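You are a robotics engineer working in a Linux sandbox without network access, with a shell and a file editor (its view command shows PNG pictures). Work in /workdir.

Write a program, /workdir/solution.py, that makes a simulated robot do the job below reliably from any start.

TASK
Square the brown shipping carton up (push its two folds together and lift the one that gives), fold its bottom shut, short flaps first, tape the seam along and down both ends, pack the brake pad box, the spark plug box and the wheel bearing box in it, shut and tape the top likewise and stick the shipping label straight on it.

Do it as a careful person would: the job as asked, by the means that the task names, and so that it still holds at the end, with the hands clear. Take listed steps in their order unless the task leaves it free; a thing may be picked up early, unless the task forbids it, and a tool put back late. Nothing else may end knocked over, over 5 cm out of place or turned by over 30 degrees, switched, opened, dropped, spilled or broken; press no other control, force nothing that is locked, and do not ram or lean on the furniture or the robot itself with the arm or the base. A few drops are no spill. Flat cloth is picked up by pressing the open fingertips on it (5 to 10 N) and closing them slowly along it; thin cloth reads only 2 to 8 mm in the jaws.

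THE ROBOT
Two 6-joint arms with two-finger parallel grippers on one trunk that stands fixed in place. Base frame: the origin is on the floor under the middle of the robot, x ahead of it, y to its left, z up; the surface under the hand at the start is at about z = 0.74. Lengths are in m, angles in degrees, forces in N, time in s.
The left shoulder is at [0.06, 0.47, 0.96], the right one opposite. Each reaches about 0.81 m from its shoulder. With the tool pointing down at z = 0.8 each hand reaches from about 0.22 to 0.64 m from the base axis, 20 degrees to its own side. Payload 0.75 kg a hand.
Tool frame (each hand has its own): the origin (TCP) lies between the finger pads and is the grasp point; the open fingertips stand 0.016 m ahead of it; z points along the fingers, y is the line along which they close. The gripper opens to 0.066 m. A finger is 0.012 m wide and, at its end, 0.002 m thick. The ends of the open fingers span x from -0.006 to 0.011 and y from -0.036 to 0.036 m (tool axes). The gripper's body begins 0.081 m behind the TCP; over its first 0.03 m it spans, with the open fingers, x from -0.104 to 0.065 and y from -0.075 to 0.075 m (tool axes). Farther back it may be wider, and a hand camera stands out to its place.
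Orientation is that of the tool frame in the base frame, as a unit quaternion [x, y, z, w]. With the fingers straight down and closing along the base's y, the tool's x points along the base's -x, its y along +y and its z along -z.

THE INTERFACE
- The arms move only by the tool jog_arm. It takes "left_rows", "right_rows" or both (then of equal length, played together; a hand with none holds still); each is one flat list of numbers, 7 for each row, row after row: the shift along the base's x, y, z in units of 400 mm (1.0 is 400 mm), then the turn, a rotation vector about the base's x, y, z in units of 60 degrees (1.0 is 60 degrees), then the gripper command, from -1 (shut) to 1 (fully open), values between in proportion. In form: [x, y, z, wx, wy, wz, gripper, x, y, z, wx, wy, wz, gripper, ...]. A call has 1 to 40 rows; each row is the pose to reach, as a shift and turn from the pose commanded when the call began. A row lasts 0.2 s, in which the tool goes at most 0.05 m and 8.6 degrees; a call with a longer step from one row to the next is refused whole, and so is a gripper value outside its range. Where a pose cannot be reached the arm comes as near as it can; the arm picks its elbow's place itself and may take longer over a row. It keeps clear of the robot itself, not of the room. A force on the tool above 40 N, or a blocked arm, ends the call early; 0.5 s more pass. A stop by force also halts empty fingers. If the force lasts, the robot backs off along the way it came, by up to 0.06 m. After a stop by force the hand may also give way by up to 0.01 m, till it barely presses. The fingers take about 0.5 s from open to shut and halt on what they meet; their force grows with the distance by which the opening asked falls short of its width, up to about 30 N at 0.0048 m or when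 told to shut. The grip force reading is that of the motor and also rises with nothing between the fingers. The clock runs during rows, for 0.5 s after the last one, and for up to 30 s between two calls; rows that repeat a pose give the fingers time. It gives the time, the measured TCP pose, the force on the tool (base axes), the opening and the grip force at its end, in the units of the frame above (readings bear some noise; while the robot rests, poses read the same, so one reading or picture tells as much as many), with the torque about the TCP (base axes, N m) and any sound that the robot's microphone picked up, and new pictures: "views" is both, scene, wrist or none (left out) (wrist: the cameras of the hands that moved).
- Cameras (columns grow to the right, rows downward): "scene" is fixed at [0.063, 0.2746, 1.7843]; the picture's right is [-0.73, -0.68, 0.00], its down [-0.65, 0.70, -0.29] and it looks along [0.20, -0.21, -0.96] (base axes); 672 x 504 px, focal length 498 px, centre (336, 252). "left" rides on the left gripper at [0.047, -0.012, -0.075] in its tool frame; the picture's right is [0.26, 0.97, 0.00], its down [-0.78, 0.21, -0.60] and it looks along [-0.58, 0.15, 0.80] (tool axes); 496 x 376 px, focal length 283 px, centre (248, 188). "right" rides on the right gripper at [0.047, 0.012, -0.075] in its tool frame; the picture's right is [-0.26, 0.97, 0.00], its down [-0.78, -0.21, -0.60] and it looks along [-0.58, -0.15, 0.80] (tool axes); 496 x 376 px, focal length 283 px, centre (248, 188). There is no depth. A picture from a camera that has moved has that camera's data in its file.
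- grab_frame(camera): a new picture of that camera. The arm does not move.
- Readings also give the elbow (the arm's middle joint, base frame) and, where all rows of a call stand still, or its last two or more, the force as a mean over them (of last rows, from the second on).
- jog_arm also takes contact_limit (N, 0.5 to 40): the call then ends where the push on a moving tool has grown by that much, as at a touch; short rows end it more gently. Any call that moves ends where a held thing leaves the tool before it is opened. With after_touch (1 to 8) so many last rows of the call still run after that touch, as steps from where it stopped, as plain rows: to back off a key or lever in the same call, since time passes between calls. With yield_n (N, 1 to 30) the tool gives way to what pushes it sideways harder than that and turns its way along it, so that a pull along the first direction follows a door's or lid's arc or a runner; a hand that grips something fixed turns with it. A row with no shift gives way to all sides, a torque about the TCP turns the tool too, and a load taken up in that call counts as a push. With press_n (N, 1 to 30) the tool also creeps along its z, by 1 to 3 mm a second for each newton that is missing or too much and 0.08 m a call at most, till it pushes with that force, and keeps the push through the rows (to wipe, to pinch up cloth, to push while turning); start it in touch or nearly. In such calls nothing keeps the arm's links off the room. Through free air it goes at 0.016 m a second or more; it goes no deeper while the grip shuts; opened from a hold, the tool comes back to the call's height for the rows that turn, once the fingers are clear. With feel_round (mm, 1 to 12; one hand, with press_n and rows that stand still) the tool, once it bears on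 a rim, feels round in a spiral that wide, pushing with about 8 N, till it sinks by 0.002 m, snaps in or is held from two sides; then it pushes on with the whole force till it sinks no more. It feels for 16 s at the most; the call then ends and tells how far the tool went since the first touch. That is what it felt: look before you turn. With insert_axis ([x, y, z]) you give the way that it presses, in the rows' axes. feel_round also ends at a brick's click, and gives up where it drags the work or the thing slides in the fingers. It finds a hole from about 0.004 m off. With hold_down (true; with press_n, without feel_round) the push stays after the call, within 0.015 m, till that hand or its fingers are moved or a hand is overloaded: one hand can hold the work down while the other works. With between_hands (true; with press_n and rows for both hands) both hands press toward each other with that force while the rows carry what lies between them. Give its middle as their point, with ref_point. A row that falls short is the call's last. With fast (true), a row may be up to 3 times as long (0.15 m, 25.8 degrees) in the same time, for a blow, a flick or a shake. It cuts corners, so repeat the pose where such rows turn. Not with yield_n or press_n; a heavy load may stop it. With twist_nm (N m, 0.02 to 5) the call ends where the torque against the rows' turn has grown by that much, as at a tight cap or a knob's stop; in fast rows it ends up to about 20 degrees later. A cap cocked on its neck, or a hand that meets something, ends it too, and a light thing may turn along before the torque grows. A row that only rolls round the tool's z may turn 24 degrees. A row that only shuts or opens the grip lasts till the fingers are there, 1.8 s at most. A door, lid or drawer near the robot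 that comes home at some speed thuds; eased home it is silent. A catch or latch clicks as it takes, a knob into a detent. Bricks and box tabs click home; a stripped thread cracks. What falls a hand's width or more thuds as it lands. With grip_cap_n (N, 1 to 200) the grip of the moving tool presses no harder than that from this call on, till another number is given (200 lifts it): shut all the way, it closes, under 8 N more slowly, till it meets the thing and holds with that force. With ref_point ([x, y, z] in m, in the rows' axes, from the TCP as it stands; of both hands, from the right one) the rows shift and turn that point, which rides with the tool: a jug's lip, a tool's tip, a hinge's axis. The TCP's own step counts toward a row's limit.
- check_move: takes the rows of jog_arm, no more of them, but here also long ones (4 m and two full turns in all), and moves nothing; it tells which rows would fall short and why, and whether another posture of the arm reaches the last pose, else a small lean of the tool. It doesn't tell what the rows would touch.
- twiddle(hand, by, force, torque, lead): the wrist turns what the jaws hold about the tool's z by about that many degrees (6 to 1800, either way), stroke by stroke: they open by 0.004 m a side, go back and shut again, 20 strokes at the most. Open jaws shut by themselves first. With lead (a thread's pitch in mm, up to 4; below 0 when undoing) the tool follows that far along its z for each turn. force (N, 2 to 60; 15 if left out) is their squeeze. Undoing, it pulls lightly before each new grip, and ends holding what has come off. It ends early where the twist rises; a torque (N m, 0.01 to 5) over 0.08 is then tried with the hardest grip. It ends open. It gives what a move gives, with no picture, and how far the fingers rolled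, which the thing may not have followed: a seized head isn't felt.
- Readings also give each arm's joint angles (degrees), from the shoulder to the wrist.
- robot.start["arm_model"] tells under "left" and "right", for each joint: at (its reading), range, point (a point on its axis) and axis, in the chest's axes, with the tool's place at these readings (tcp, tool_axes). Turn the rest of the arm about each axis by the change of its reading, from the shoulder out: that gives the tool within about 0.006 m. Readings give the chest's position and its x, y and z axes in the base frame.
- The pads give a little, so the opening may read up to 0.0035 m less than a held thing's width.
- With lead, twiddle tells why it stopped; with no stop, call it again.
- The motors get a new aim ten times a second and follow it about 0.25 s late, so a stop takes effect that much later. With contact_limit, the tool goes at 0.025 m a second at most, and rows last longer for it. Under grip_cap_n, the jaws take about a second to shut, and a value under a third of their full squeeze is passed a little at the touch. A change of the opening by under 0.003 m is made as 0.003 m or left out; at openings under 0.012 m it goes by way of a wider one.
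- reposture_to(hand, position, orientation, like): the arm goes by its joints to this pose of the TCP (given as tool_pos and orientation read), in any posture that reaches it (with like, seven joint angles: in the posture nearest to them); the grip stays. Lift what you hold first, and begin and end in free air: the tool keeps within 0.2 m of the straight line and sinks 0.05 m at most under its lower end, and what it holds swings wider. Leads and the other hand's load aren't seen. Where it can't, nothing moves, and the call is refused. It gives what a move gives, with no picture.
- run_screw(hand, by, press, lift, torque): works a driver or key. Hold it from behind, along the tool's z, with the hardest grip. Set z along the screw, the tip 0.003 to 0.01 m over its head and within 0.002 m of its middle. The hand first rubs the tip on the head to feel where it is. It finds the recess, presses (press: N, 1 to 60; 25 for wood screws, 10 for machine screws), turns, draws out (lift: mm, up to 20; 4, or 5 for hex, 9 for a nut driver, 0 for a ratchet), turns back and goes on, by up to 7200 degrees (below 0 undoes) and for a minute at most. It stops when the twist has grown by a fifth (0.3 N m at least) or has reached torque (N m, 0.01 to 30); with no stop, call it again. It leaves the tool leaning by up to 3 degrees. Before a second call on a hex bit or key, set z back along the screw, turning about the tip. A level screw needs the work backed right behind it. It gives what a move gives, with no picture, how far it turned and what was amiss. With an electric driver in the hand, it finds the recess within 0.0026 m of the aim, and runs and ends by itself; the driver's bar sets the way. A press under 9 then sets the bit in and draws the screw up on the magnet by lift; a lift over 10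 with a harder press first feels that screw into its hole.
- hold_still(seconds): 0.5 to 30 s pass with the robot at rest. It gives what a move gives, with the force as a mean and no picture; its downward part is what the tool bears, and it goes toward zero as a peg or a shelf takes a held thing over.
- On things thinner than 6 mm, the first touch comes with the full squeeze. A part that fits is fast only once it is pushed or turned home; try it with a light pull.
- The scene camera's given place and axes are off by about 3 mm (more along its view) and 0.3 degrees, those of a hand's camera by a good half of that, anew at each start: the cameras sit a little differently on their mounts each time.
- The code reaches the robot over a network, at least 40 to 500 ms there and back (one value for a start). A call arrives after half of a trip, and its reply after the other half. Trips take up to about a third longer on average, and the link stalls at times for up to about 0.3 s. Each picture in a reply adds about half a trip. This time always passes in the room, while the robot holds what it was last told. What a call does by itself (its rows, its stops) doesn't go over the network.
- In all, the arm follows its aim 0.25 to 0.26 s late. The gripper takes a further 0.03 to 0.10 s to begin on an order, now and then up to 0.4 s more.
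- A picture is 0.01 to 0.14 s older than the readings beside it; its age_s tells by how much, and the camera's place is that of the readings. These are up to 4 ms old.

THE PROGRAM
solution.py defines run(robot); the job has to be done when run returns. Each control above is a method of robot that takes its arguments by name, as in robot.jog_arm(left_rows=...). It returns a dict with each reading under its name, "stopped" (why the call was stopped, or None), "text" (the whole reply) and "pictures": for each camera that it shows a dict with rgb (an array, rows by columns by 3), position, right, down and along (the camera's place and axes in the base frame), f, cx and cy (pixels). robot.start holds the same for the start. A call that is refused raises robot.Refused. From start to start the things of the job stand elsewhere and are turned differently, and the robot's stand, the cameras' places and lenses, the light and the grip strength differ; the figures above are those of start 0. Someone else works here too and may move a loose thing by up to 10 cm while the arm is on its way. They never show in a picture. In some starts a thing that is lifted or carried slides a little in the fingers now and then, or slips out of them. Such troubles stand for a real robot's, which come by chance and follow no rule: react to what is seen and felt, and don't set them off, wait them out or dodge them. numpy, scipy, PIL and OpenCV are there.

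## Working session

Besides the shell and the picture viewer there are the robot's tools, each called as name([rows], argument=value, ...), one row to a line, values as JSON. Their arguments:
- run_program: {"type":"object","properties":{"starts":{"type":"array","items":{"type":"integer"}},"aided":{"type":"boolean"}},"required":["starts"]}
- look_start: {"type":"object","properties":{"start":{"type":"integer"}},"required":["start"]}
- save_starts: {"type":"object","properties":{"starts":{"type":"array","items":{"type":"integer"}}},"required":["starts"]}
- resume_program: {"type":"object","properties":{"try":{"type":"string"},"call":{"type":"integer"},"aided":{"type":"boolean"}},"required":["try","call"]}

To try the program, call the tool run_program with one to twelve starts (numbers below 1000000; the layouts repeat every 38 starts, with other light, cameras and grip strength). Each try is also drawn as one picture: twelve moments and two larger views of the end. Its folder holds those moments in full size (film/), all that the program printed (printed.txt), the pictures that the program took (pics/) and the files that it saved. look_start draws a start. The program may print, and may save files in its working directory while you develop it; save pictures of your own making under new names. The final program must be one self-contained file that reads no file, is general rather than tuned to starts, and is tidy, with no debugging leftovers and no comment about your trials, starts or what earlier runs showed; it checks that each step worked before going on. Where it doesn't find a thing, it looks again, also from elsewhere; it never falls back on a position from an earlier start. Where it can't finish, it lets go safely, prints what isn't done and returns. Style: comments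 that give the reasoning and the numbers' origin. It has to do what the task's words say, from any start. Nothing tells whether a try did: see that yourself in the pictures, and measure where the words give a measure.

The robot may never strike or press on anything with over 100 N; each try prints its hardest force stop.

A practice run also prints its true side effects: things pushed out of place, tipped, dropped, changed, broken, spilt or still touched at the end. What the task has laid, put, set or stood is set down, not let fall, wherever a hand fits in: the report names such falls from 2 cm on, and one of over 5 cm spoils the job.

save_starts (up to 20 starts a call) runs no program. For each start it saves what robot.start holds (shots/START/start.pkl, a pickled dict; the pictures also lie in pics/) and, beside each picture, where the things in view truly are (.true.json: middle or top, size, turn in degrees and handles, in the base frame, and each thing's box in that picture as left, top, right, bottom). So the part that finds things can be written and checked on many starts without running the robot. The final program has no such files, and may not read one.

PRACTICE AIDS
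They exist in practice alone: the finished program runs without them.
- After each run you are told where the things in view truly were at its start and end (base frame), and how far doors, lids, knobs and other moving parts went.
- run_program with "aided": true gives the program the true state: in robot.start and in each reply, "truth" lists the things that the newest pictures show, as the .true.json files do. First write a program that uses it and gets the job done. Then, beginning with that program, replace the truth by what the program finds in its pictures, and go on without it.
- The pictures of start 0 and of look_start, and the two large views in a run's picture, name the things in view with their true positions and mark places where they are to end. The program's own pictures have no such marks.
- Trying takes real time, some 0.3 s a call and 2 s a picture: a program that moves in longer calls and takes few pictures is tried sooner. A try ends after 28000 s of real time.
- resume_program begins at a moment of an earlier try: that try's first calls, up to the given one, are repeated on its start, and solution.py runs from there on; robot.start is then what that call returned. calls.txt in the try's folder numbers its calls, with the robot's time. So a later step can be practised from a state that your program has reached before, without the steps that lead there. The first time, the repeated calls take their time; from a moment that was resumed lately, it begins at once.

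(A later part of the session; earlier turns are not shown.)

View /tmp/m0.png

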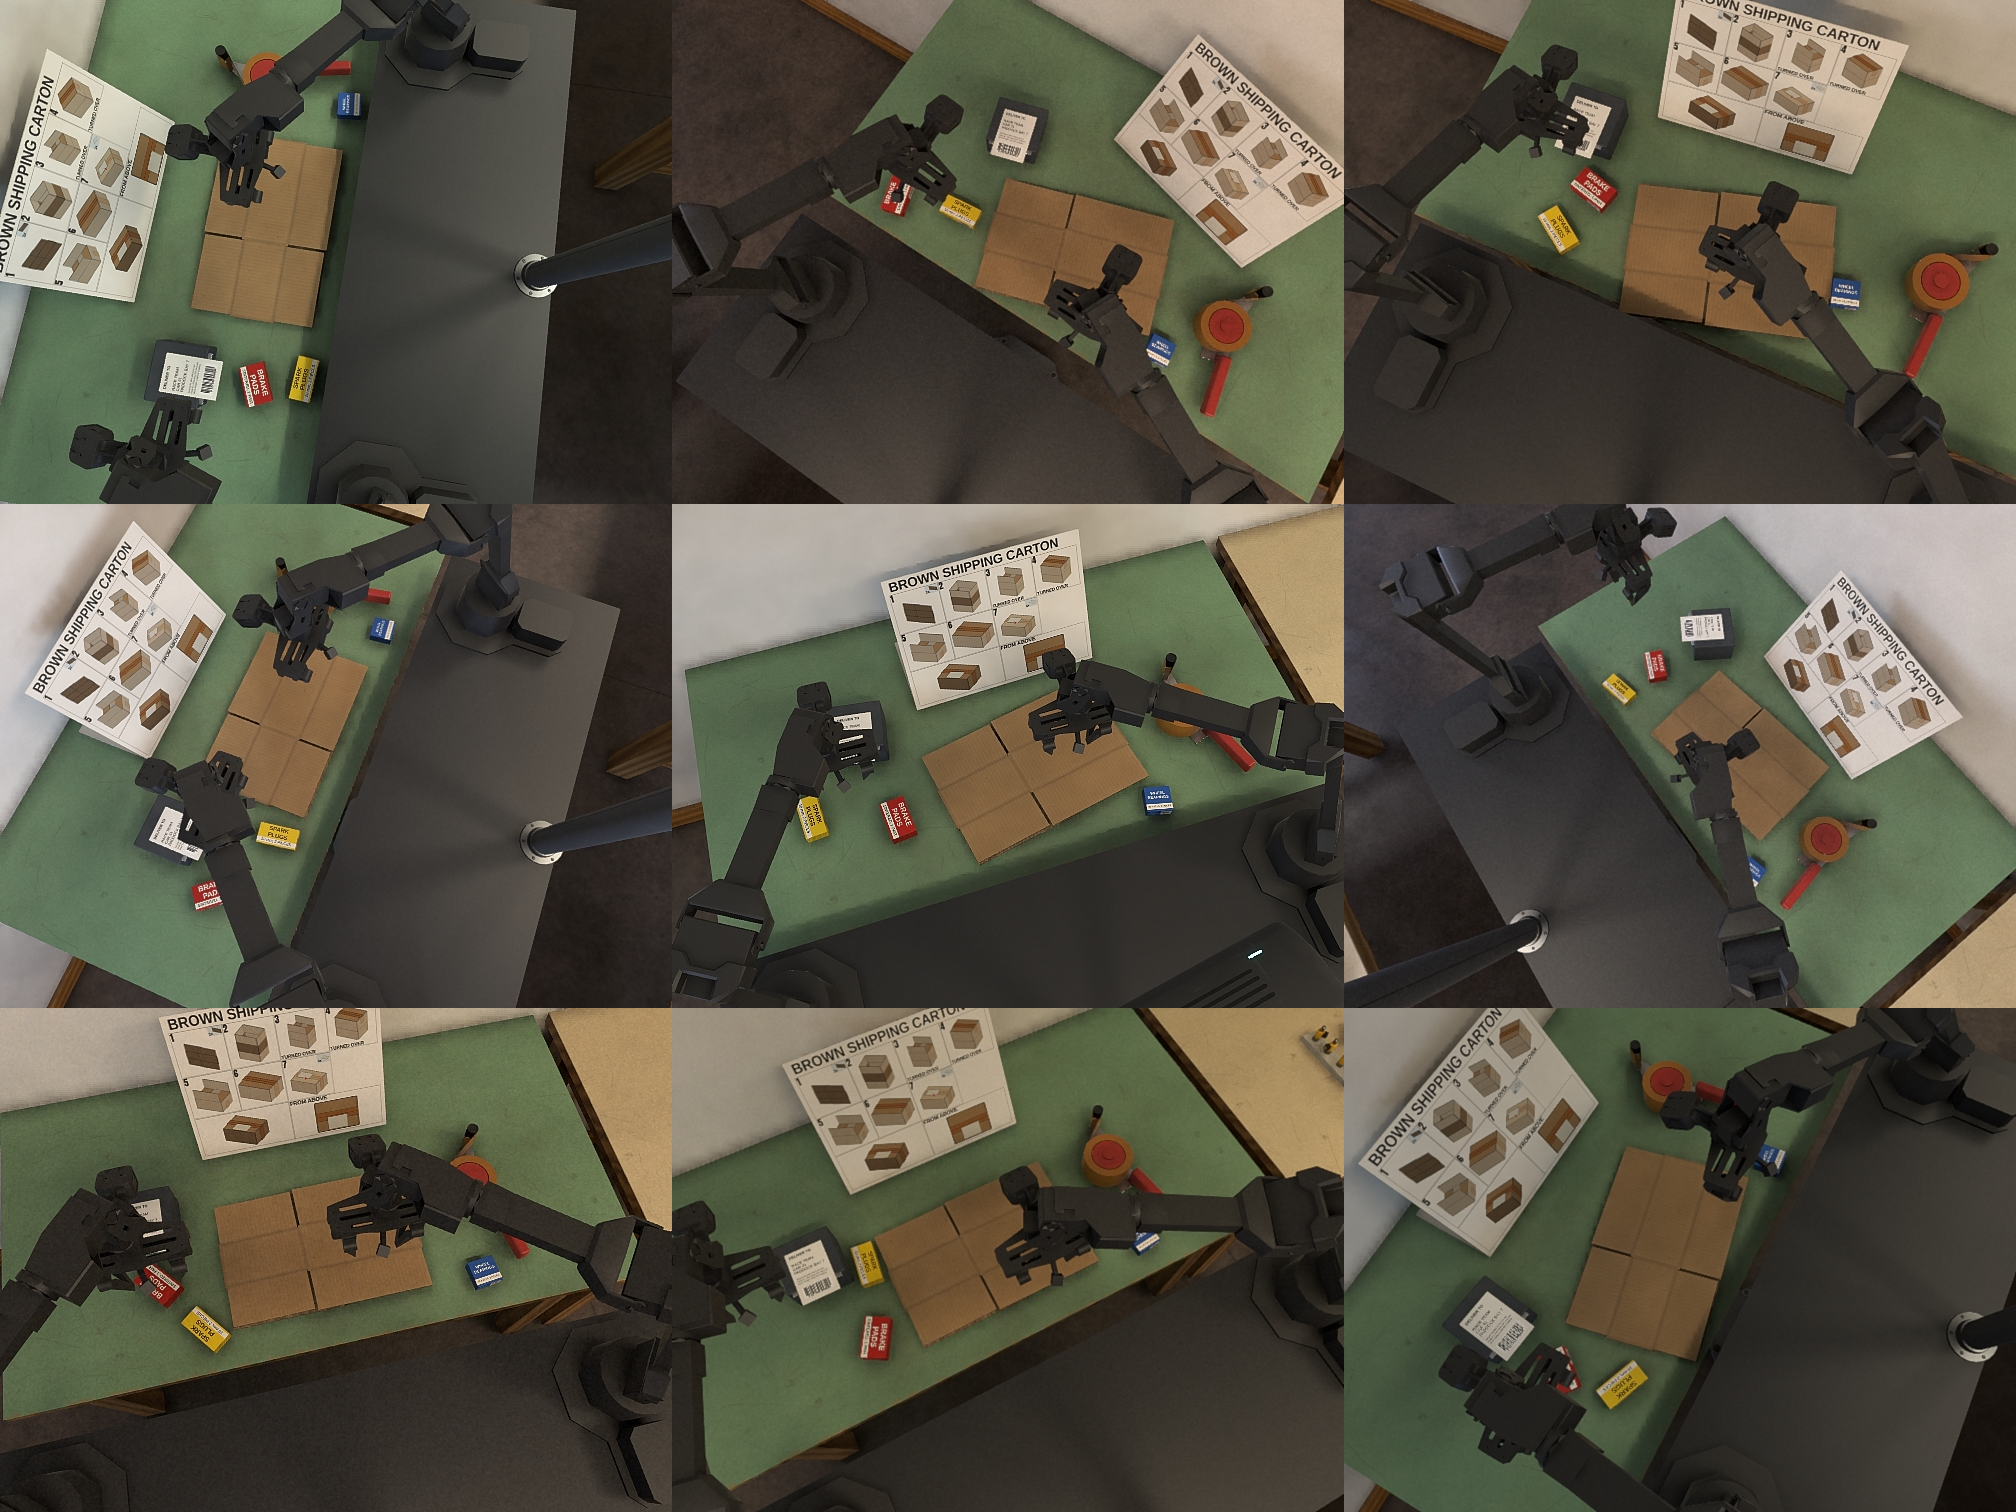

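View /tmp/m1.png

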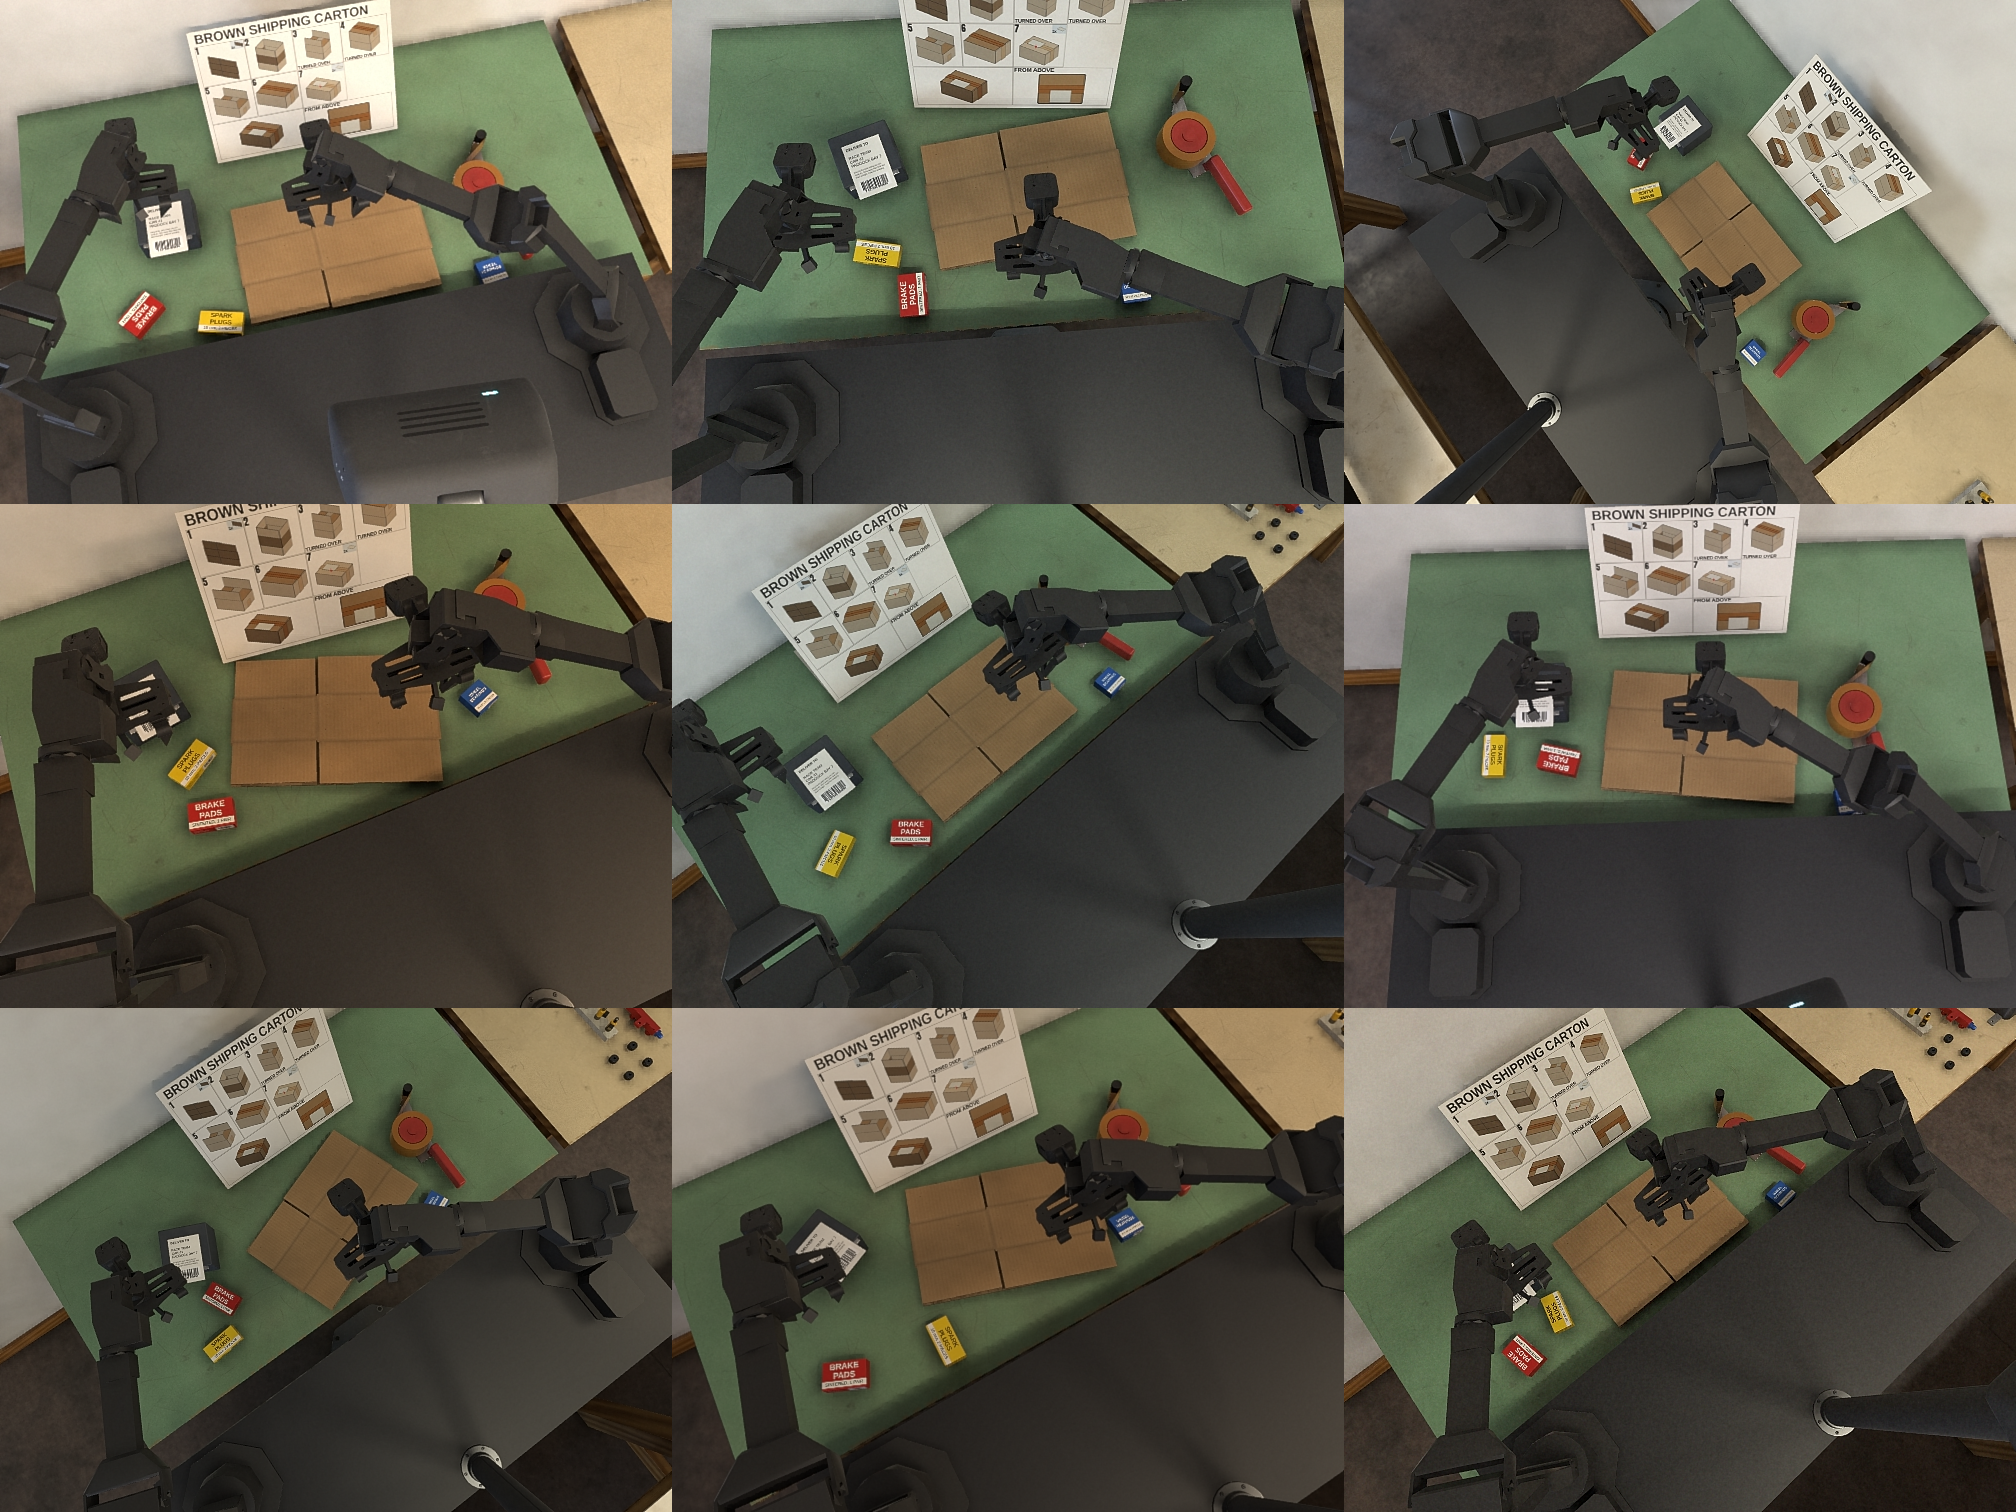

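save_starts(starts=[20,21,22,23,24,25,26,27,28,29,30,31,32,33,34,35,36,37])

```text
shots/20: start.pkl, pics/000_scene.true.json, pics/000_right.true.json, pics/000_left.true.json
shots/21: start.pkl, pics/000_scene.true.json, pics/000_right.true.json, pics/000_left.true.json
shots/22: start.pkl, pics/000_scene.true.json, pics/000_right.true.json, pics/000_left.true.json
shots/23: start.pkl, pics/000_scene.true.json, pics/000_right.true.json, pics/000_left.true.json
shots/24: start.pkl, pics/000_scene.true.json, pics/000_right.true.json, pics/000_left.true.json
shots/25: start.pkl, pics/000_scene.true.json, pics/000_right.true.json, pics/000_left.true.json
shots/26: start.pkl, pics/000_scene.true.json, pics/000_right.true.json, pics/000_left.true.json
shots/27: start.pkl, pics/000_scene.true.json, pics/000_right.true.json, pics/000_left.true.json
shots/28: start.pkl, pics/000_scene.true.json, pics/000_right.true.json, pics/000_left.true.json
shots/29: start.pkl, pics/000_scene.true.json, pics/000_right.true.json, pics/000_left.true.json
shots/30: start.pkl, pics/000_scene.true.json, pics/000_right.true.json, pics/000_left.true.json
shots/31: start.pkl, pics/000_scene.true.json, pics/000_right.true.json, pics/000_left.true.json
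shots/32: start.pkl, pics/000_scene.true.json, pics/000_right.true.json, pics/000_left.true.json
shots/33: start.pkl, pics/000_scene.true.json, pics/000_right.true.json, pics/000_left.true.json
shots/34: start.pkl, pics/000_scene.true.json, pics/000_right.true.json, pics/000_left.true.json
shots/35: start.pkl, pics/000_scene.true.json, pics/000_right.true.json, pics/000_left.true.json
shots/36: start.pkl, pics/000_scene.true.json, pics/000_right.true.json, pics/000_left.true.json
shots/37: start.pkl, pics/000_scene.true.json, pics/000_right.true.json, pics/000_left.true.json
```

```bash
mkdir -p /workdir/dev && cd /workdir/dev && cat > lib0.py <<'EOF'
import numpy as np, time, math
from scipy.spatial.transform import Rotation as Rot, Slerp

def unit(v):
    v=np.asarray(v,float); return v/np.linalg.norm(v)
def frame(z,y=None,x=None):
    z=unit(z)
    if y is not None:
        y=np.asarray(y,float); y=unit(y-z*(y@z)); x=np.cross(y,z)
    else:
        x=np.asarray(x,float); x=unit(x-z*(x@z)); y=np.cross(z,x)
    return np.column_stack([x,y,z])
def rot(axis,deg): return Rot.from_rotvec(unit(axis)*np.radians(deg)).as_matrix()
X,Y,Z=np.eye(3)
DOWN=frame(-Z,Y)
def cam_frame(hand):
    s=1 if hand=='left' else -1
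    return np.array([0.047,-0.012*s,-0.075]), np.column_stack([[0.26*s,0.97,0],[-0.78,0.21*s,-0.6],[-0.58,0.15*s,0.8]])

class Bot:
    def __init__(s,robot):
        s.r=robot; s.last=robot.start; s.p={}; s.R={}; s.g={}
        for h in ('left','right'):
            s.sync(h); s.g[h]=np.clip(s.last[h+'_width']/0.033-1,-1,1)
    def pos(s,h): return np.array(s.last[h+'_tool_pos'])
    def ori(s,h): return Rot.from_quat(s.last[h+'_orientation']).as_matrix()
    def force(s,h): return np.array(s.last[h+'_wrist_force'])
    def sync(s,h): s.p[h]=s.pos(h); s.R[h]=s.ori(h)
    def go(s,left=None,right=None,step=0.04,turn=7,hold=0,verbose=True,**kw):
        """left/right: list of (p,R,g) waypoints, None keeps"""
        paths={h:w for h,w in (('left',left),('right',right)) if w is not None}
        for h in paths:
            if isinstance(paths[h],tuple): paths[h]=[paths[h]]
        n=max(len(w) for w in paths.values())
        cur={h:(s.p[h],s.R[h],s.g[h]) for h in paths}; rows={h:[] for h in paths}
        for i in range(n):
            nxt={}
            for h,w in paths.items():
                t=w[min(i,len(w)-1)]; t=tuple(t)+(None,)*(3-len(t))
                nxt[h]=tuple(c if v is None else (np.asarray(v,float) if k<2 else v) for k,(c,v) in enumerate(zip(cur[h],t)))
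            k=1
            for h in paths:
                k=max(k,math.ceil(np.linalg.norm(nxt[h][0]-cur[h][0])/step-1e-6),math.ceil(np.degrees(Rot.from_matrix(nxt[h][1]@cur[h][1].T).magnitude())/turn-1e-6))
            for h in paths:
                rv=Rot.from_matrix(nxt[h][1]@cur[h][1].T).as_rotvec()
                for j in range(1,k+1):
                    f=j/k
                    rows[h].append((cur[h][0]+f*(nxt[h][0]-cur[h][0]),Rot.from_rotvec(rv*f).as_matrix()@cur[h][1],cur[h][2]+f*(nxt[h][2]-cur[h][2])))
            cur=nxt
        for h in paths: rows[h]+= [rows[h][-1]]*hold
        N=len(next(iter(rows.values()))); i=0
        while i<N:
            j=min(N,i+40)
            # keep the turn within a call under 170 degrees
            for h in paths:
                for m in range(i,j):
                    if np.degrees(Rot.from_matrix(rows[h][m][1]@s.R[h].T).magnitude())>165: j=min(j,m); break
            a={}
            for h in paths:
                flat=[]
                for p,R,g in rows[h][i:j]:
                    flat+=list((p-s.p[h])/0.4)+list(np.degrees(Rot.from_matrix(R@s.R[h].T).as_rotvec())/60)+[float(np.clip(g,-1,1))]
                a[h+'_rows']=[float(v) for v in flat]
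            k2=dict(kw)
            if j<N: k2.pop('views',None)
            s.last=s.r.jog_arm(**a,**k2)
            for h in paths: s.p[h],s.R[h],s.g[h]=rows[h][j-1]
            if verbose:
                for h in paths: s.report(h)
            if s.last['stopped']:
                print('STOPPED',s.last['stopped'])
                for h in paths: s.sync(h)
                break
            i=j
        return s.last
    def report(s,h):
        L=s.last
        print(f"t={L['time_s']:.1f} {h[0]} cmd",np.round(s.p[h],3),'err mm',np.round((s.pos(h)-s.p[h])*1000,1),'deg',np.round(np.degrees(Rot.from_matrix(s.ori(h)@s.R[h].T).as_rotvec()),1),'F',L[h+'_wrist_force'],'w',L[h+'_width'],'g',L[h+'_grasp_force'],'q',np.round(np.delete(L[h+'_joint angles'],2)).astype(int))
    def look(s,h,eye,at,up=Z,**kw):
        al=unit(np.array(at)-np.array(eye)); rt=unit(np.cross(al,up)); dn=np.cross(al,rt)
        c,M=cam_frame(h); u,_,vt=np.linalg.svd(M); M=u@vt
        R=np.column_stack([rt,dn,al])@M.T
        return (np.array(eye)-R@c,R)
def thing(L,name):
    for t in L.get('truth',[]):
        if t['name']==name: return t
EOF
cat > e1.py <<'EOF'
def run(robot):
    import os
    print(os.getcwd(), os.listdir('.'))
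    b=Bot(robot)
    print(robot.start.keys())
    print([m for m in dir(robot) if not m.startswith('_')])
    r=b.go(left=([0.3,0.5,1.05],),right=([0.3,-0.5,1.05],),views='scene')
    print(r['text']); print(r.keys())
    for t in r['truth']: print(t)
    g=np.array(thing(r,'red tape gun')['centre'])
    b.go(right=(g+[-0.1,0,0.17],DOWN),views='wrist')
    b.go(right=(g+[-0.02,0,0.10],DOWN),views='wrist')
    b.go(right=(g+[0.06,0.03,0.08],DOWN),views='wrist')
    b.go(right=(g+[0.1,0.03,0.08],rot(Y,25)@DOWN),views='wrist')
    b.go(right=(g+[0.1,-0.03,0.05],rot(Z,80)@rot(Y,-10)@DOWN),views='wrist')
    b.go(right=[(g+[0.1,0.0,0.1],DOWN),(g+[0.1,0.11,0.06],rot(Z,-80)@rot(Y,-10)@DOWN)],views='wrist')
    b.go(right=([0.42,-0.05,0.95],rot(Y,-30)@DOWN),views='wrist')
    f=np.array(thing(r,'shipping label')['centre'])
    b.go(left=(f+[-0.1,0,0.06],DOWN),views='wrist')
    b.go(left=(f+[-0.12,0,0.0],rot(Y,-30)@DOWN),views='wrist')
    b.go(left=[(f+[-0.1,0,0.08],DOWN),(f+[-0.02,0.11,0.0],rot(Z,-80)@rot(Y,-30)@DOWN)],views='wrist')
EOF
cat lib0.py e1.py > ../solution.py
```

```text
(no output)
```

run_program(starts=[14], aided=true)

```text
start 14: the program ran to its end; ended at 30 s after 11 calls; force stops 0; side effects: none; picture: runs/003_start14/film.png
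truly, at the start (base frame, m): brown shipping carton middle [0.408, 0.105, 0.742], turned -90.0 degrees; brake pad box middle [0.298, 0.289, 0.755], turned -132.0 degrees; brown shipping carton inside top [0.363, 0.105, 0.828], turned -90.0 degrees; spark plug box middle [0.37, 0.435, 0.752], turned 118.0 degrees; wheel bearing box middle [0.273, -0.29, 0.752], turned -84.0 degrees; shipping label middle [0.493, 0.355, 0.815], turned -90.0 degrees; brown shipping carton back bottom flap middle [0.314, -0.065, 0.752], turned to 0.0 degrees (shut 90.0, open 0.0); label feeder middle [0.519, 0.355, 0.777], turned -90.0 degrees; brown shipping carton back wall middle [0.408, -0.065, 0.752], turned to 178.0 degrees (shut 90.0, open 0.0); brown shipping carton front bottom flap middle [0.314, 0.105, 0.742], turned to 0.0 degrees (shut 90.0, open 0.0); brown shipping carton left bottom flap middle [0.318, 0.14, 0.749], turned to 0.0 degrees (shut 90.0, open 0.0); brown shipping carton left wall middle [0.408, 0.14, 0.749], turned to 2.0 degrees (shut 90.0, open 0.0); brown shipping carton back top flap middle [0.502, -0.065, 0.752], turned to 0.0 degrees (shut 90.0, open 0.0); brown shipping carton front top flap middle [0.502, 0.105, 0.742], turned to 0.0 degrees (shut 90.0, open 0.0); brown shipping carton left top flap middle [0.498, 0.14, 0.749], turned to 0.0 degrees (shut 90.0, open 0.0); red tape gun middle [0.432, -0.331, 0.769], turned 10.0 degrees
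truly, at the end (base frame, m): brown shipping carton middle [0.408, 0.105, 0.742], turned -90.0 degrees; brake pad box middle [0.298, 0.289, 0.755], turned -132.0 degrees; brown shipping carton inside top [0.363, 0.105, 0.828], turned -90.0 degrees; spark plug box middle [0.37, 0.435, 0.752], turned 118.0 degrees; wheel bearing box middle [0.273, -0.29, 0.752], turned -84.0 degrees; shipping label middle [0.493, 0.355, 0.815], turned -90.0 degrees; label feeder middle [0.519, 0.355, 0.777], turned -90.0 degrees; brown shipping carton back wall middle [0.408, -0.065, 0.752], turned to 178.0 degrees (shut 90.0, open 0.0); brown shipping carton back top flap middle [0.502, -0.065, 0.752], turned to 0.0 degrees (shut 90.0, open 0.0); brown shipping carton back bottom flap middle [0.314, -0.065, 0.752], turned to 0.0 degrees (shut 90.0, open 0.0); brown shipping carton front top flap middle [0.502, 0.105, 0.742], turned to 0.0 degrees (shut 90.0, open 0.0); brown shipping carton left wall middle [0.408, 0.14, 0.749], turned to 2.0 degrees (shut 90.0, open 0.0); brown shipping carton front bottom flap middle [0.314, 0.105, 0.742], turned to 0.0 degrees (shut 90.0, open 0.0); brown shipping carton left top flap middle [0.498, 0.14, 0.749], turned to 0.0 degrees (shut 90.0, open 0.0); brown shipping carton left bottom flap middle [0.318, 0.14, 0.749], turned to 0.0 degrees (shut 90.0, open 0.0); red tape gun middle [0.432, -0.331, 0.769], turned 10.0 degrees
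truly, parts that move: brown shipping carton back bottom flap turns from 90 (shut) to 0 (open) degrees: 0 at the start, 0 to 0 on the way, 0 at the end; brown shipping carton back wall turns from 90 (shut) to 0 (open) degrees: 178 at the start, 178 to 178 on the way, 178 at the end; brown shipping carton front bottom flap turns from 90 (shut) to 0 (open) degrees: 0 at the start, 0 to 0 on the way, 0 at the end; brown shipping carton left bottom flap turns from 90 (shut) to 0 (open) degrees: 0 at the start, 0 to 0 on the way, 0 at the end; brown shipping carton left wall turns from 90 (shut) to 0 (open) degrees: 2 at the start, 2 to 2 on the way, 2 at the end; brown shipping carton back top flap turns from 90 (shut) to 0 (open) degrees: 0 at the start, 0 to 0 on the way, 0 at the end; brown shipping carton front top flap turns from 90 (shut) to 0 (open) degrees: 0 at the start, 0 to 0 on the way, 0 at the end; brown shipping carton left top flap turns from 90 (shut) to 0 (open) degrees: 0 at the start, 0 to 0 on the way, 0 at the end
42], 'size': [0.24, 0.101, 0.004], 'yaw': -90.0, 'tilt': 0, 'foot_top_z': [0.74, 0.743]}
{'name': 'brake pad box', 'centre': [0.298, 0.289, 0.755], 'size': [0.082, 0.052, 0.03], 'yaw': -132.0, 'tilt': 0, 'foot_top_z': [0.74, 0.77]}
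{'name': 'brown shipping carton inside', 'top': [0.363, 0.105, 0.828], 'size': [0.228, 0.158], 'yaw': -90.0}
{'name': 'spark plug box', 'centre': [0.37, 0.435, 0.752], 'size': [0.088, 0.044, 0.024], 'yaw': 118.0, 'tilt': 0, 'foot_top_z': [0.74, 0.764]}
{'name': 'wheel bearing box', 'centre': [0.273, -0.29, 0.752], 'size': [0.054, 0.054, 0.024], 'yaw': -84.0, 'tilt': 0, 'foot_top_z': [0.74, 0.764]}
{'name': 'shipping label', 'centre': [0.493, 0.355, 0.815], 'size': [0.076, 0.114, 0.0], 'yaw': -90.0, 'tilt': 0, 'foot_top_z': [0.814, 0.816]}
{'name': 'red tape gun', 'centre': [0.432, -0.331, 0.769], 'size': [0.307, 0.125, 0.058], 'yaw': 10.0, 'tilt': 0, 'foot_top_z': [0.74, 0.798], 'handles': [[0.343, -0.364, 0.769]]}
{'name': 'label feeder', 'centre': [0.519, 0.355, 0.777], 'size': [0.12, 0.118, 0.075], 'yaw': -90.0, 'tilt': 0, 'foot_top_z': [0.74, 0.815]}
t=5.2 r cmd [ 0.332 -0.331  0.939] err mm [-3.2 -3.3  8.4] deg [1.1 0.  0. ] F [-0.8, -1.0, 0.9] w 0.066 g 0.0 q [ 26  -7 120   1  66  26]
t=6.6 r cmd [ 0.412 -0.331  0.869] err mm [-6.9 -2.4  5.6] deg [0.8 0.6 0. ] F [-4.1, -1.4, 0.7] w 0.066 g 0.1 q [ 21  12 111   1  57  20]
t=8.0 r cmd [ 0.492 -0.301  0.849] err mm [-7.5 -1.7  4.1] deg [0.9 0.5 0.1] F [-5.3, -1.4, 0.9] w 0.066 g 0.1 q [21 28 91  1 62 20]
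t=9.5 r cmd [ 0.532 -0.301  0.849] err mm [-5.2 -0.9  1.9] deg [ 0.7  0.3 -0.4] F [-10.6, -3.3, -0.6] w 0.066 g 0.0 q [ 17  55  44   8 104  17]
t=12.9 r cmd [ 0.532 -0.361  0.819] err mm [-5.8 -0.4 -5.5] deg [ 0.3  3.4 -0. ] F [6.9, 2.2, -1.5] w 0.066 g 0.0 q [  9  36  86  12  58 -77]
t=18.4 r cmd [ 0.532 -0.221  0.829] err mm [-4.8 -4.1  1.8] deg [-1.  -0.2  0.6] F [-7.1, -5.3, 0.7] w 0.066 g 0.1 q [ 32  46  64 -11  75 114]
t=21.6 r cmd [ 0.42 -0.05  0.95] err mm [ -3.   -3.2 -11.5] deg [-0.5  1.   0.1] F [4.1, 4.9, -1.3] w 0.066 g 0.0 q [ 58  30  75 -28  62  68]
t=23.7 l cmd [0.393 0.355 0.875] err mm [-6.   4.5  2.1] deg [0.1 0.5 0. ] F [-4.2, 1.7, -0.1] w 0.066 g 0.0 q [ 19   8 117   0  56  18]
t=25.7 l cmd [0.373 0.355 0.815] err mm [0.7 2.5 5.9] deg [-0.4 -0.7  0.7] F [0.6, -0.6, 1.6] w 0.066 g 0.1 q [ 28   6 144 -81  14 106]
t=30.2 l cmd [0.473 0.465 0.815] err mm [-6.5 -2.8  0.5] deg [-1.   1.1 -0.1] F [-4.9, -2.9, 1.2] w 0.066 g 0.0 q [ -13   28  107   38   55 -118]
```

```bash
cd /workdir/runs/003_start14; ls . pics film; cat calls.txt | cut -c1-200; head -c 4500 printed.txt
```

```text
.:
calls.txt
film
film.png
pics
printed.txt
solution.py

film:
00_0s.png
01_3s.png
02_3s.png
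03_10s.png
04_10s.png
05_18s.png
06_18s.png
07_24s.png
08_24s.png
09_30s.png
10_30s.png
11_30s.png

pics:
000_left.json
000_left.png
000_right.json
000_right.png
000_scene.json
000_scene.png
001_scene.json
001_scene.png
002_right.json
002_right.png
003_right.json
003_right.png
004_right.json
004_right.png
005_right.json
005_right.png
007_right.json
007_right.png
008_right.json
008_right.png
010_right.json
010_right.png
011_left.json
011_left.png
013_left.json
013_left.png
014_left.json
014_left.png
1 3.2 s jog_arm
2 5.2 s jog_arm
3 6.6 s jog_arm
4 8.0 s jog_arm
5 9.5 s jog_arm
6 12.9 s jog_arm
7 18.4 s jog_arm
8 21.6 s jog_arm
9 23.7 s jog_arm
10 25.7 s jog_arm
11 30.2 s jog_arm
/workdir/runs/003_start14 ['.link', 'solution.py', 'printed.txt', 'pics']
dict_keys(['stopped', 'text', 'time_s', 'left_tool_pos', 'left_orientation', 'left_wrist_force', 'left_moment', 'left_width', 'left_grasp_force', 'left_joint angles', 'left_elbow', 'right_tool_pos', 'right_orientation', 'right_wrist_force', 'right_moment', 'right_width', 'right_grasp_force', 'right_joint angles', 'right_elbow', 'chest position', 'chest axes', 'truth', 'pictures', 'arm_model'])
['Refused', 'start']
t=3.2 l cmd [0.3  0.5  1.05] err mm [ 2.  -1.7  2.9] deg [-0.3 -0.1 -0.1] F [3.6, 0.1, 2.1] w 0.066 g 0.1 q [ -7 -21 113   0  89  -7]
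t=3.2 r cmd [ 0.3  -0.5   1.05] err mm [-0.3  1.   7.7] deg [ 1.6  0.2 -0.1] F [0.9, 0.8, 0.2] w 0.066 g 0.0 q [ -7 -22 112   0  90  -8]
time_s: 3.2
left_tool_pos: [0.302, 0.4983, 1.0529]
left_orientation: [0.0, 1.0, -0.002, -0.009]
left_wrist_force: [3.6, 0.1, 2.1]
left_moment: [0.03, -0.09, 0.04]
left_width: 0.066
left_grasp_force: 0.1
left_joint angles: [-6.7, -21.1, 0.0, 112.8, 0.1, 89.4, -6.8]
left_elbow: [0.008, 0.4639, 1.2608]
right_tool_pos: [0.2997, -0.499, 1.0577]
right_orientation: [-0.003, 1.0, 0.003, -0.007]
right_wrist_force: [0.9, 0.8, 0.2]
right_moment: [0.05, -0.05, -0.08]
right_width: 0.066
right_grasp_force: 0.0
right_joint angles: [-7.2, -21.7, 0.0, 112.3, 0.3, 90.3, -7.5]
right_elbow: [0.0049, -0.463, 1.2609]
left joints allow a turn about the tool's z of: [160.0, -180.0]
right joints allow a turn about the tool's z of: [180.0, -160.0]
chest position: [0.0, -0.0001, 0.9601]
chest axes: [[1.0, 0.0, 0.0], [0.0, 1.0, 0.0], [0.0, 0.0, 1.0]]
dict_keys(['stopped', 'text', 'time_s', 'left_tool_pos', 'left_orientation', 'left_wrist_force', 'left_moment', 'left_width', 'left_grasp_force', 'left_joint angles', 'left_elbow', 'right_tool_pos', 'right_orientation', 'right_wrist_force', 'right_moment', 'right_width', 'right_grasp_force', 'right_joint angles', 'right_elbow', "left joints allow a turn about the tool's z of", "right joints allow a turn about the tool's z of", 'chest position', 'chest axes', 'truth', 'pictures'])
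{'name': 'brown shipping carton', 'centre': [0.408, 0.105, 0.742], 'size': [0.24, 0.101, 0.004], 'yaw': -90.0, 'tilt': 0, 'foot_top_z': [0.74, 0.743]}
{'name': 'brake pad box', 'centre': [0.298, 0.289, 0.755], 'size': [0.082, 0.052, 0.03], 'yaw': -132.0, 'tilt': 0, 'foot_top_z': [0.74, 0.77]}
{'name': 'brown shipping carton inside', 'top': [0.363, 0.105, 0.828], 'size': [0.228, 0.158], 'yaw': -90.0}
{'name': 'spark plug box', 'centre': [0.37, 0.435, 0.752], 'size': [0.088, 0.044, 0.024], 'yaw': 118.0, 'tilt': 0, 'foot_top_z': [0.74, 0.764]}
{'name': 'wheel bearing box', 'centre': [0.273, -0.29, 0.752], 'size': [0.054, 0.054, 0.024], 'yaw': -84.0, 'tilt': 0, 'foot_top_z': [0.74, 0.764]}
{'name': 'shipping label', 'centre': [0.493, 0.355, 0.815], 'size': [0.076, 0.114, 0.0], 'yaw': -90.0, 'tilt': 0, 'foot_top_z': [0.814, 0.816]}
{'name': 'red tape gun', 'centre': [0.432, -0.331, 0.769], 'size': [0.307, 0.125, 0.058], 'yaw': 10.0, 'tilt': 0, 'foot_top_z': [0.74, 0.798], 'handles': [[0.343, -0.364, 0.769]]}
{'name': 'label feeder', 'centre': [0.519, 0.355, 0.777], 'size': [0.12, 0.118, 0.075], 'yaw': -90.0, 'tilt': 0, 'foot_top_z': [0.74, 0.815]}
t=5.2 r cmd [ 0.332 -0.331  0.939] err mm [-3.2 -3.3  8.4] deg [1.1 0.  0. ] F [-0.8, -1.0, 0.9] w 0.066 g 0.0 q [ 26  -7 120   1  66  26]
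t=6.6 r cmd [ 0.412 -0.331  0.869] err mm [-6.9 -2.4  5.6] deg [0.8 0.6 0. ] F [-4.1, -1.4, 0.7] w 0.066 g 0.1 q [ 21  12 111   1  57  20]
t=8.0 r cmd [ 0.492 -0.301  0.849] err mm [-7.5 -1.7  4.1] deg [0.9 0.5 0.1] F [-5.3, -1.4, 0.9] w 0.066 g 0.1 q [21 28 91  1 62 20]
t=9.5 r cmd [ 0.532 -0.301  0.849] err mm [-5.2 -0.9  1.9] deg [ 0.7  0.3 -0.4] F [-10.6, -3.3, -0.6] w 0.066 g 0.0 q [ 17  55  44   8 104  17]
t=12.9 r cmd [ 0.532 -0.361  0.819] err mm [-5.8 -0.4 -5.5] deg [ 0.3  3.4 -0. ] F [6.9, 2.2, -1.5] w 0.066 g 0.0 q [  9  36  86  12  58 -77]
t=18.4 r cmd [ 0.532 -0.221  0.829] err mm [-4.8 -4.1  1.8] deg [-1.  -0.2  0.6] F [-7.1, -5.3, 0.7] w 0.066 g 0.1 q [ 32  46  64 -11  75 114]
t=21.6 r cmd [ 0.42 -0.05  0.95] err mm [ -3.   -3.2 -11.5] deg [-0.5  1.   0.1] F [4.1, 4.9, -1.3] w 0.066 g 0.0 q [ 58  30  75 -28  62  68]
t=23.7 l cmd [0.393 0.355 0.875] err mm [-6.   4.5  2.1] deg [0.1 0.5 0. ] F [-4.2, 1.7, -0.1] w 0.066 g 0.0 q [ 19   8 117   0  56  18]
t=25.7 l cmd [0.373 0.355 0.815] err mm [0.7 2.5 5.9] deg [-0.4 -0.7  0.7] F [0.6, -0.6, 1.6] w 0.066 g 0.1 q [ 28   6 144 -81  14 106]
t
```

```bash
cd /workdir/dev; cat > mont.py <<'EOF'
#!/usr/bin/env python3
"""mont.py [-c cols] [-s scale] files... -> /tmp/m.png"""
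import sys,os
from PIL import Image,ImageDraw
a=sys.argv[1:]; cols=3; sc=1.0; out='/tmp/m.png'; crop=None
while a and a[0].startswith('-'):
    if a[0]=='-c': cols=int(a[1])
    if a[0]=='-s': sc=float(a[1])
    if a[0]=='-o': out=a[1]
    if a[0]=='-r': crop=tuple(map(int,a[1].split(',')))
    a=a[2:]
ims=[Image.open(f).convert('RGB') for f in a]
if crop: ims=[i.crop(crop) for i in ims]
ims=[i.resize((int(i.width*sc),int(i.height*sc)),Image.LANCZOS) for i in ims]
w=max(i.width for i in ims); h=max(i.height for i in ims); cols=min(cols,len(ims))
W=Image.new('RGB',(w*cols,h*((len(ims)+cols-1)//cols)))
for k,(i,f) in enumerate(zip(ims,a)):
    ImageDraw.Draw(i).text((2,2),'/'.join(f.split('/')[-3:])[-36:],fill=(255,255,0)); W.paste(i,((k%cols)*w,(k//cols)*h))
W.save(out); print(W.size)
EOF
chmod +x mont.py; ./mont.py -c 3 -s 1.3 $(ls ../runs/003_start14/pics/*right.png | grep -v 000_ | head -6)
```

```text
(1932, 976)
```

View /tmp/m.png

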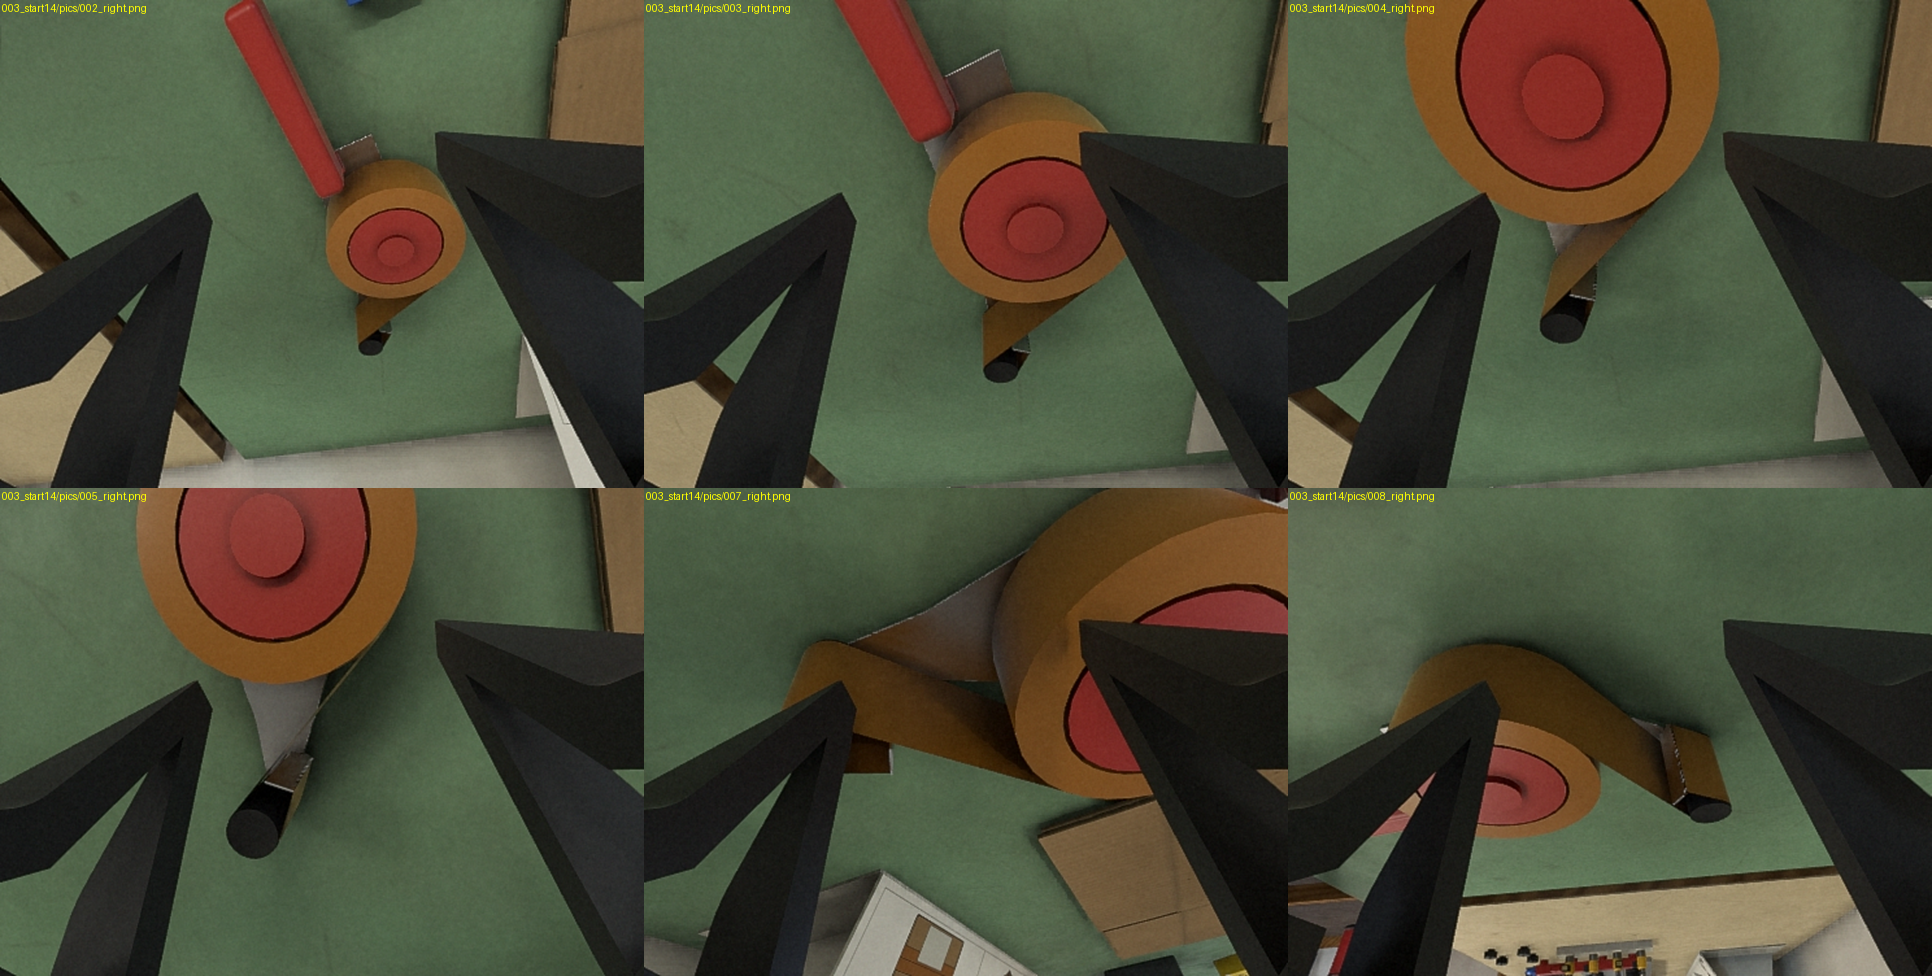

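```bash
cd /workdir/dev; P=../runs/003_start14/pics; ./mont.py -c 2 -s 1.8 $P/010_right.png $P/011_left.png $P/013_left.png $P/014_left.png; python3 -c "
from PIL import Image
P='/workdir/runs/003_start14/pics/'
W=Image.new('RGB',(1800,700))
W.paste(Image.open(P+'005_right.png').crop((150,130,270,300)).resize((480,680),Image.BICUBIC),(0,0))
W.paste(Image.open(P+'008_right.png').crop((230,140,360,280)).resize((650,700),Image.BICUBIC),(480,0))
W.paste(Image.open(P+'004_right.png').crop((170,150,300,290)).resize((650,700),Image.BICUBIC),(1140,0))
W=W.point(lambda v:min(255,int(255*(v/200)**0.75)))
W.save('/tmp/a.png')"
```

```text
(1784, 1352)
```

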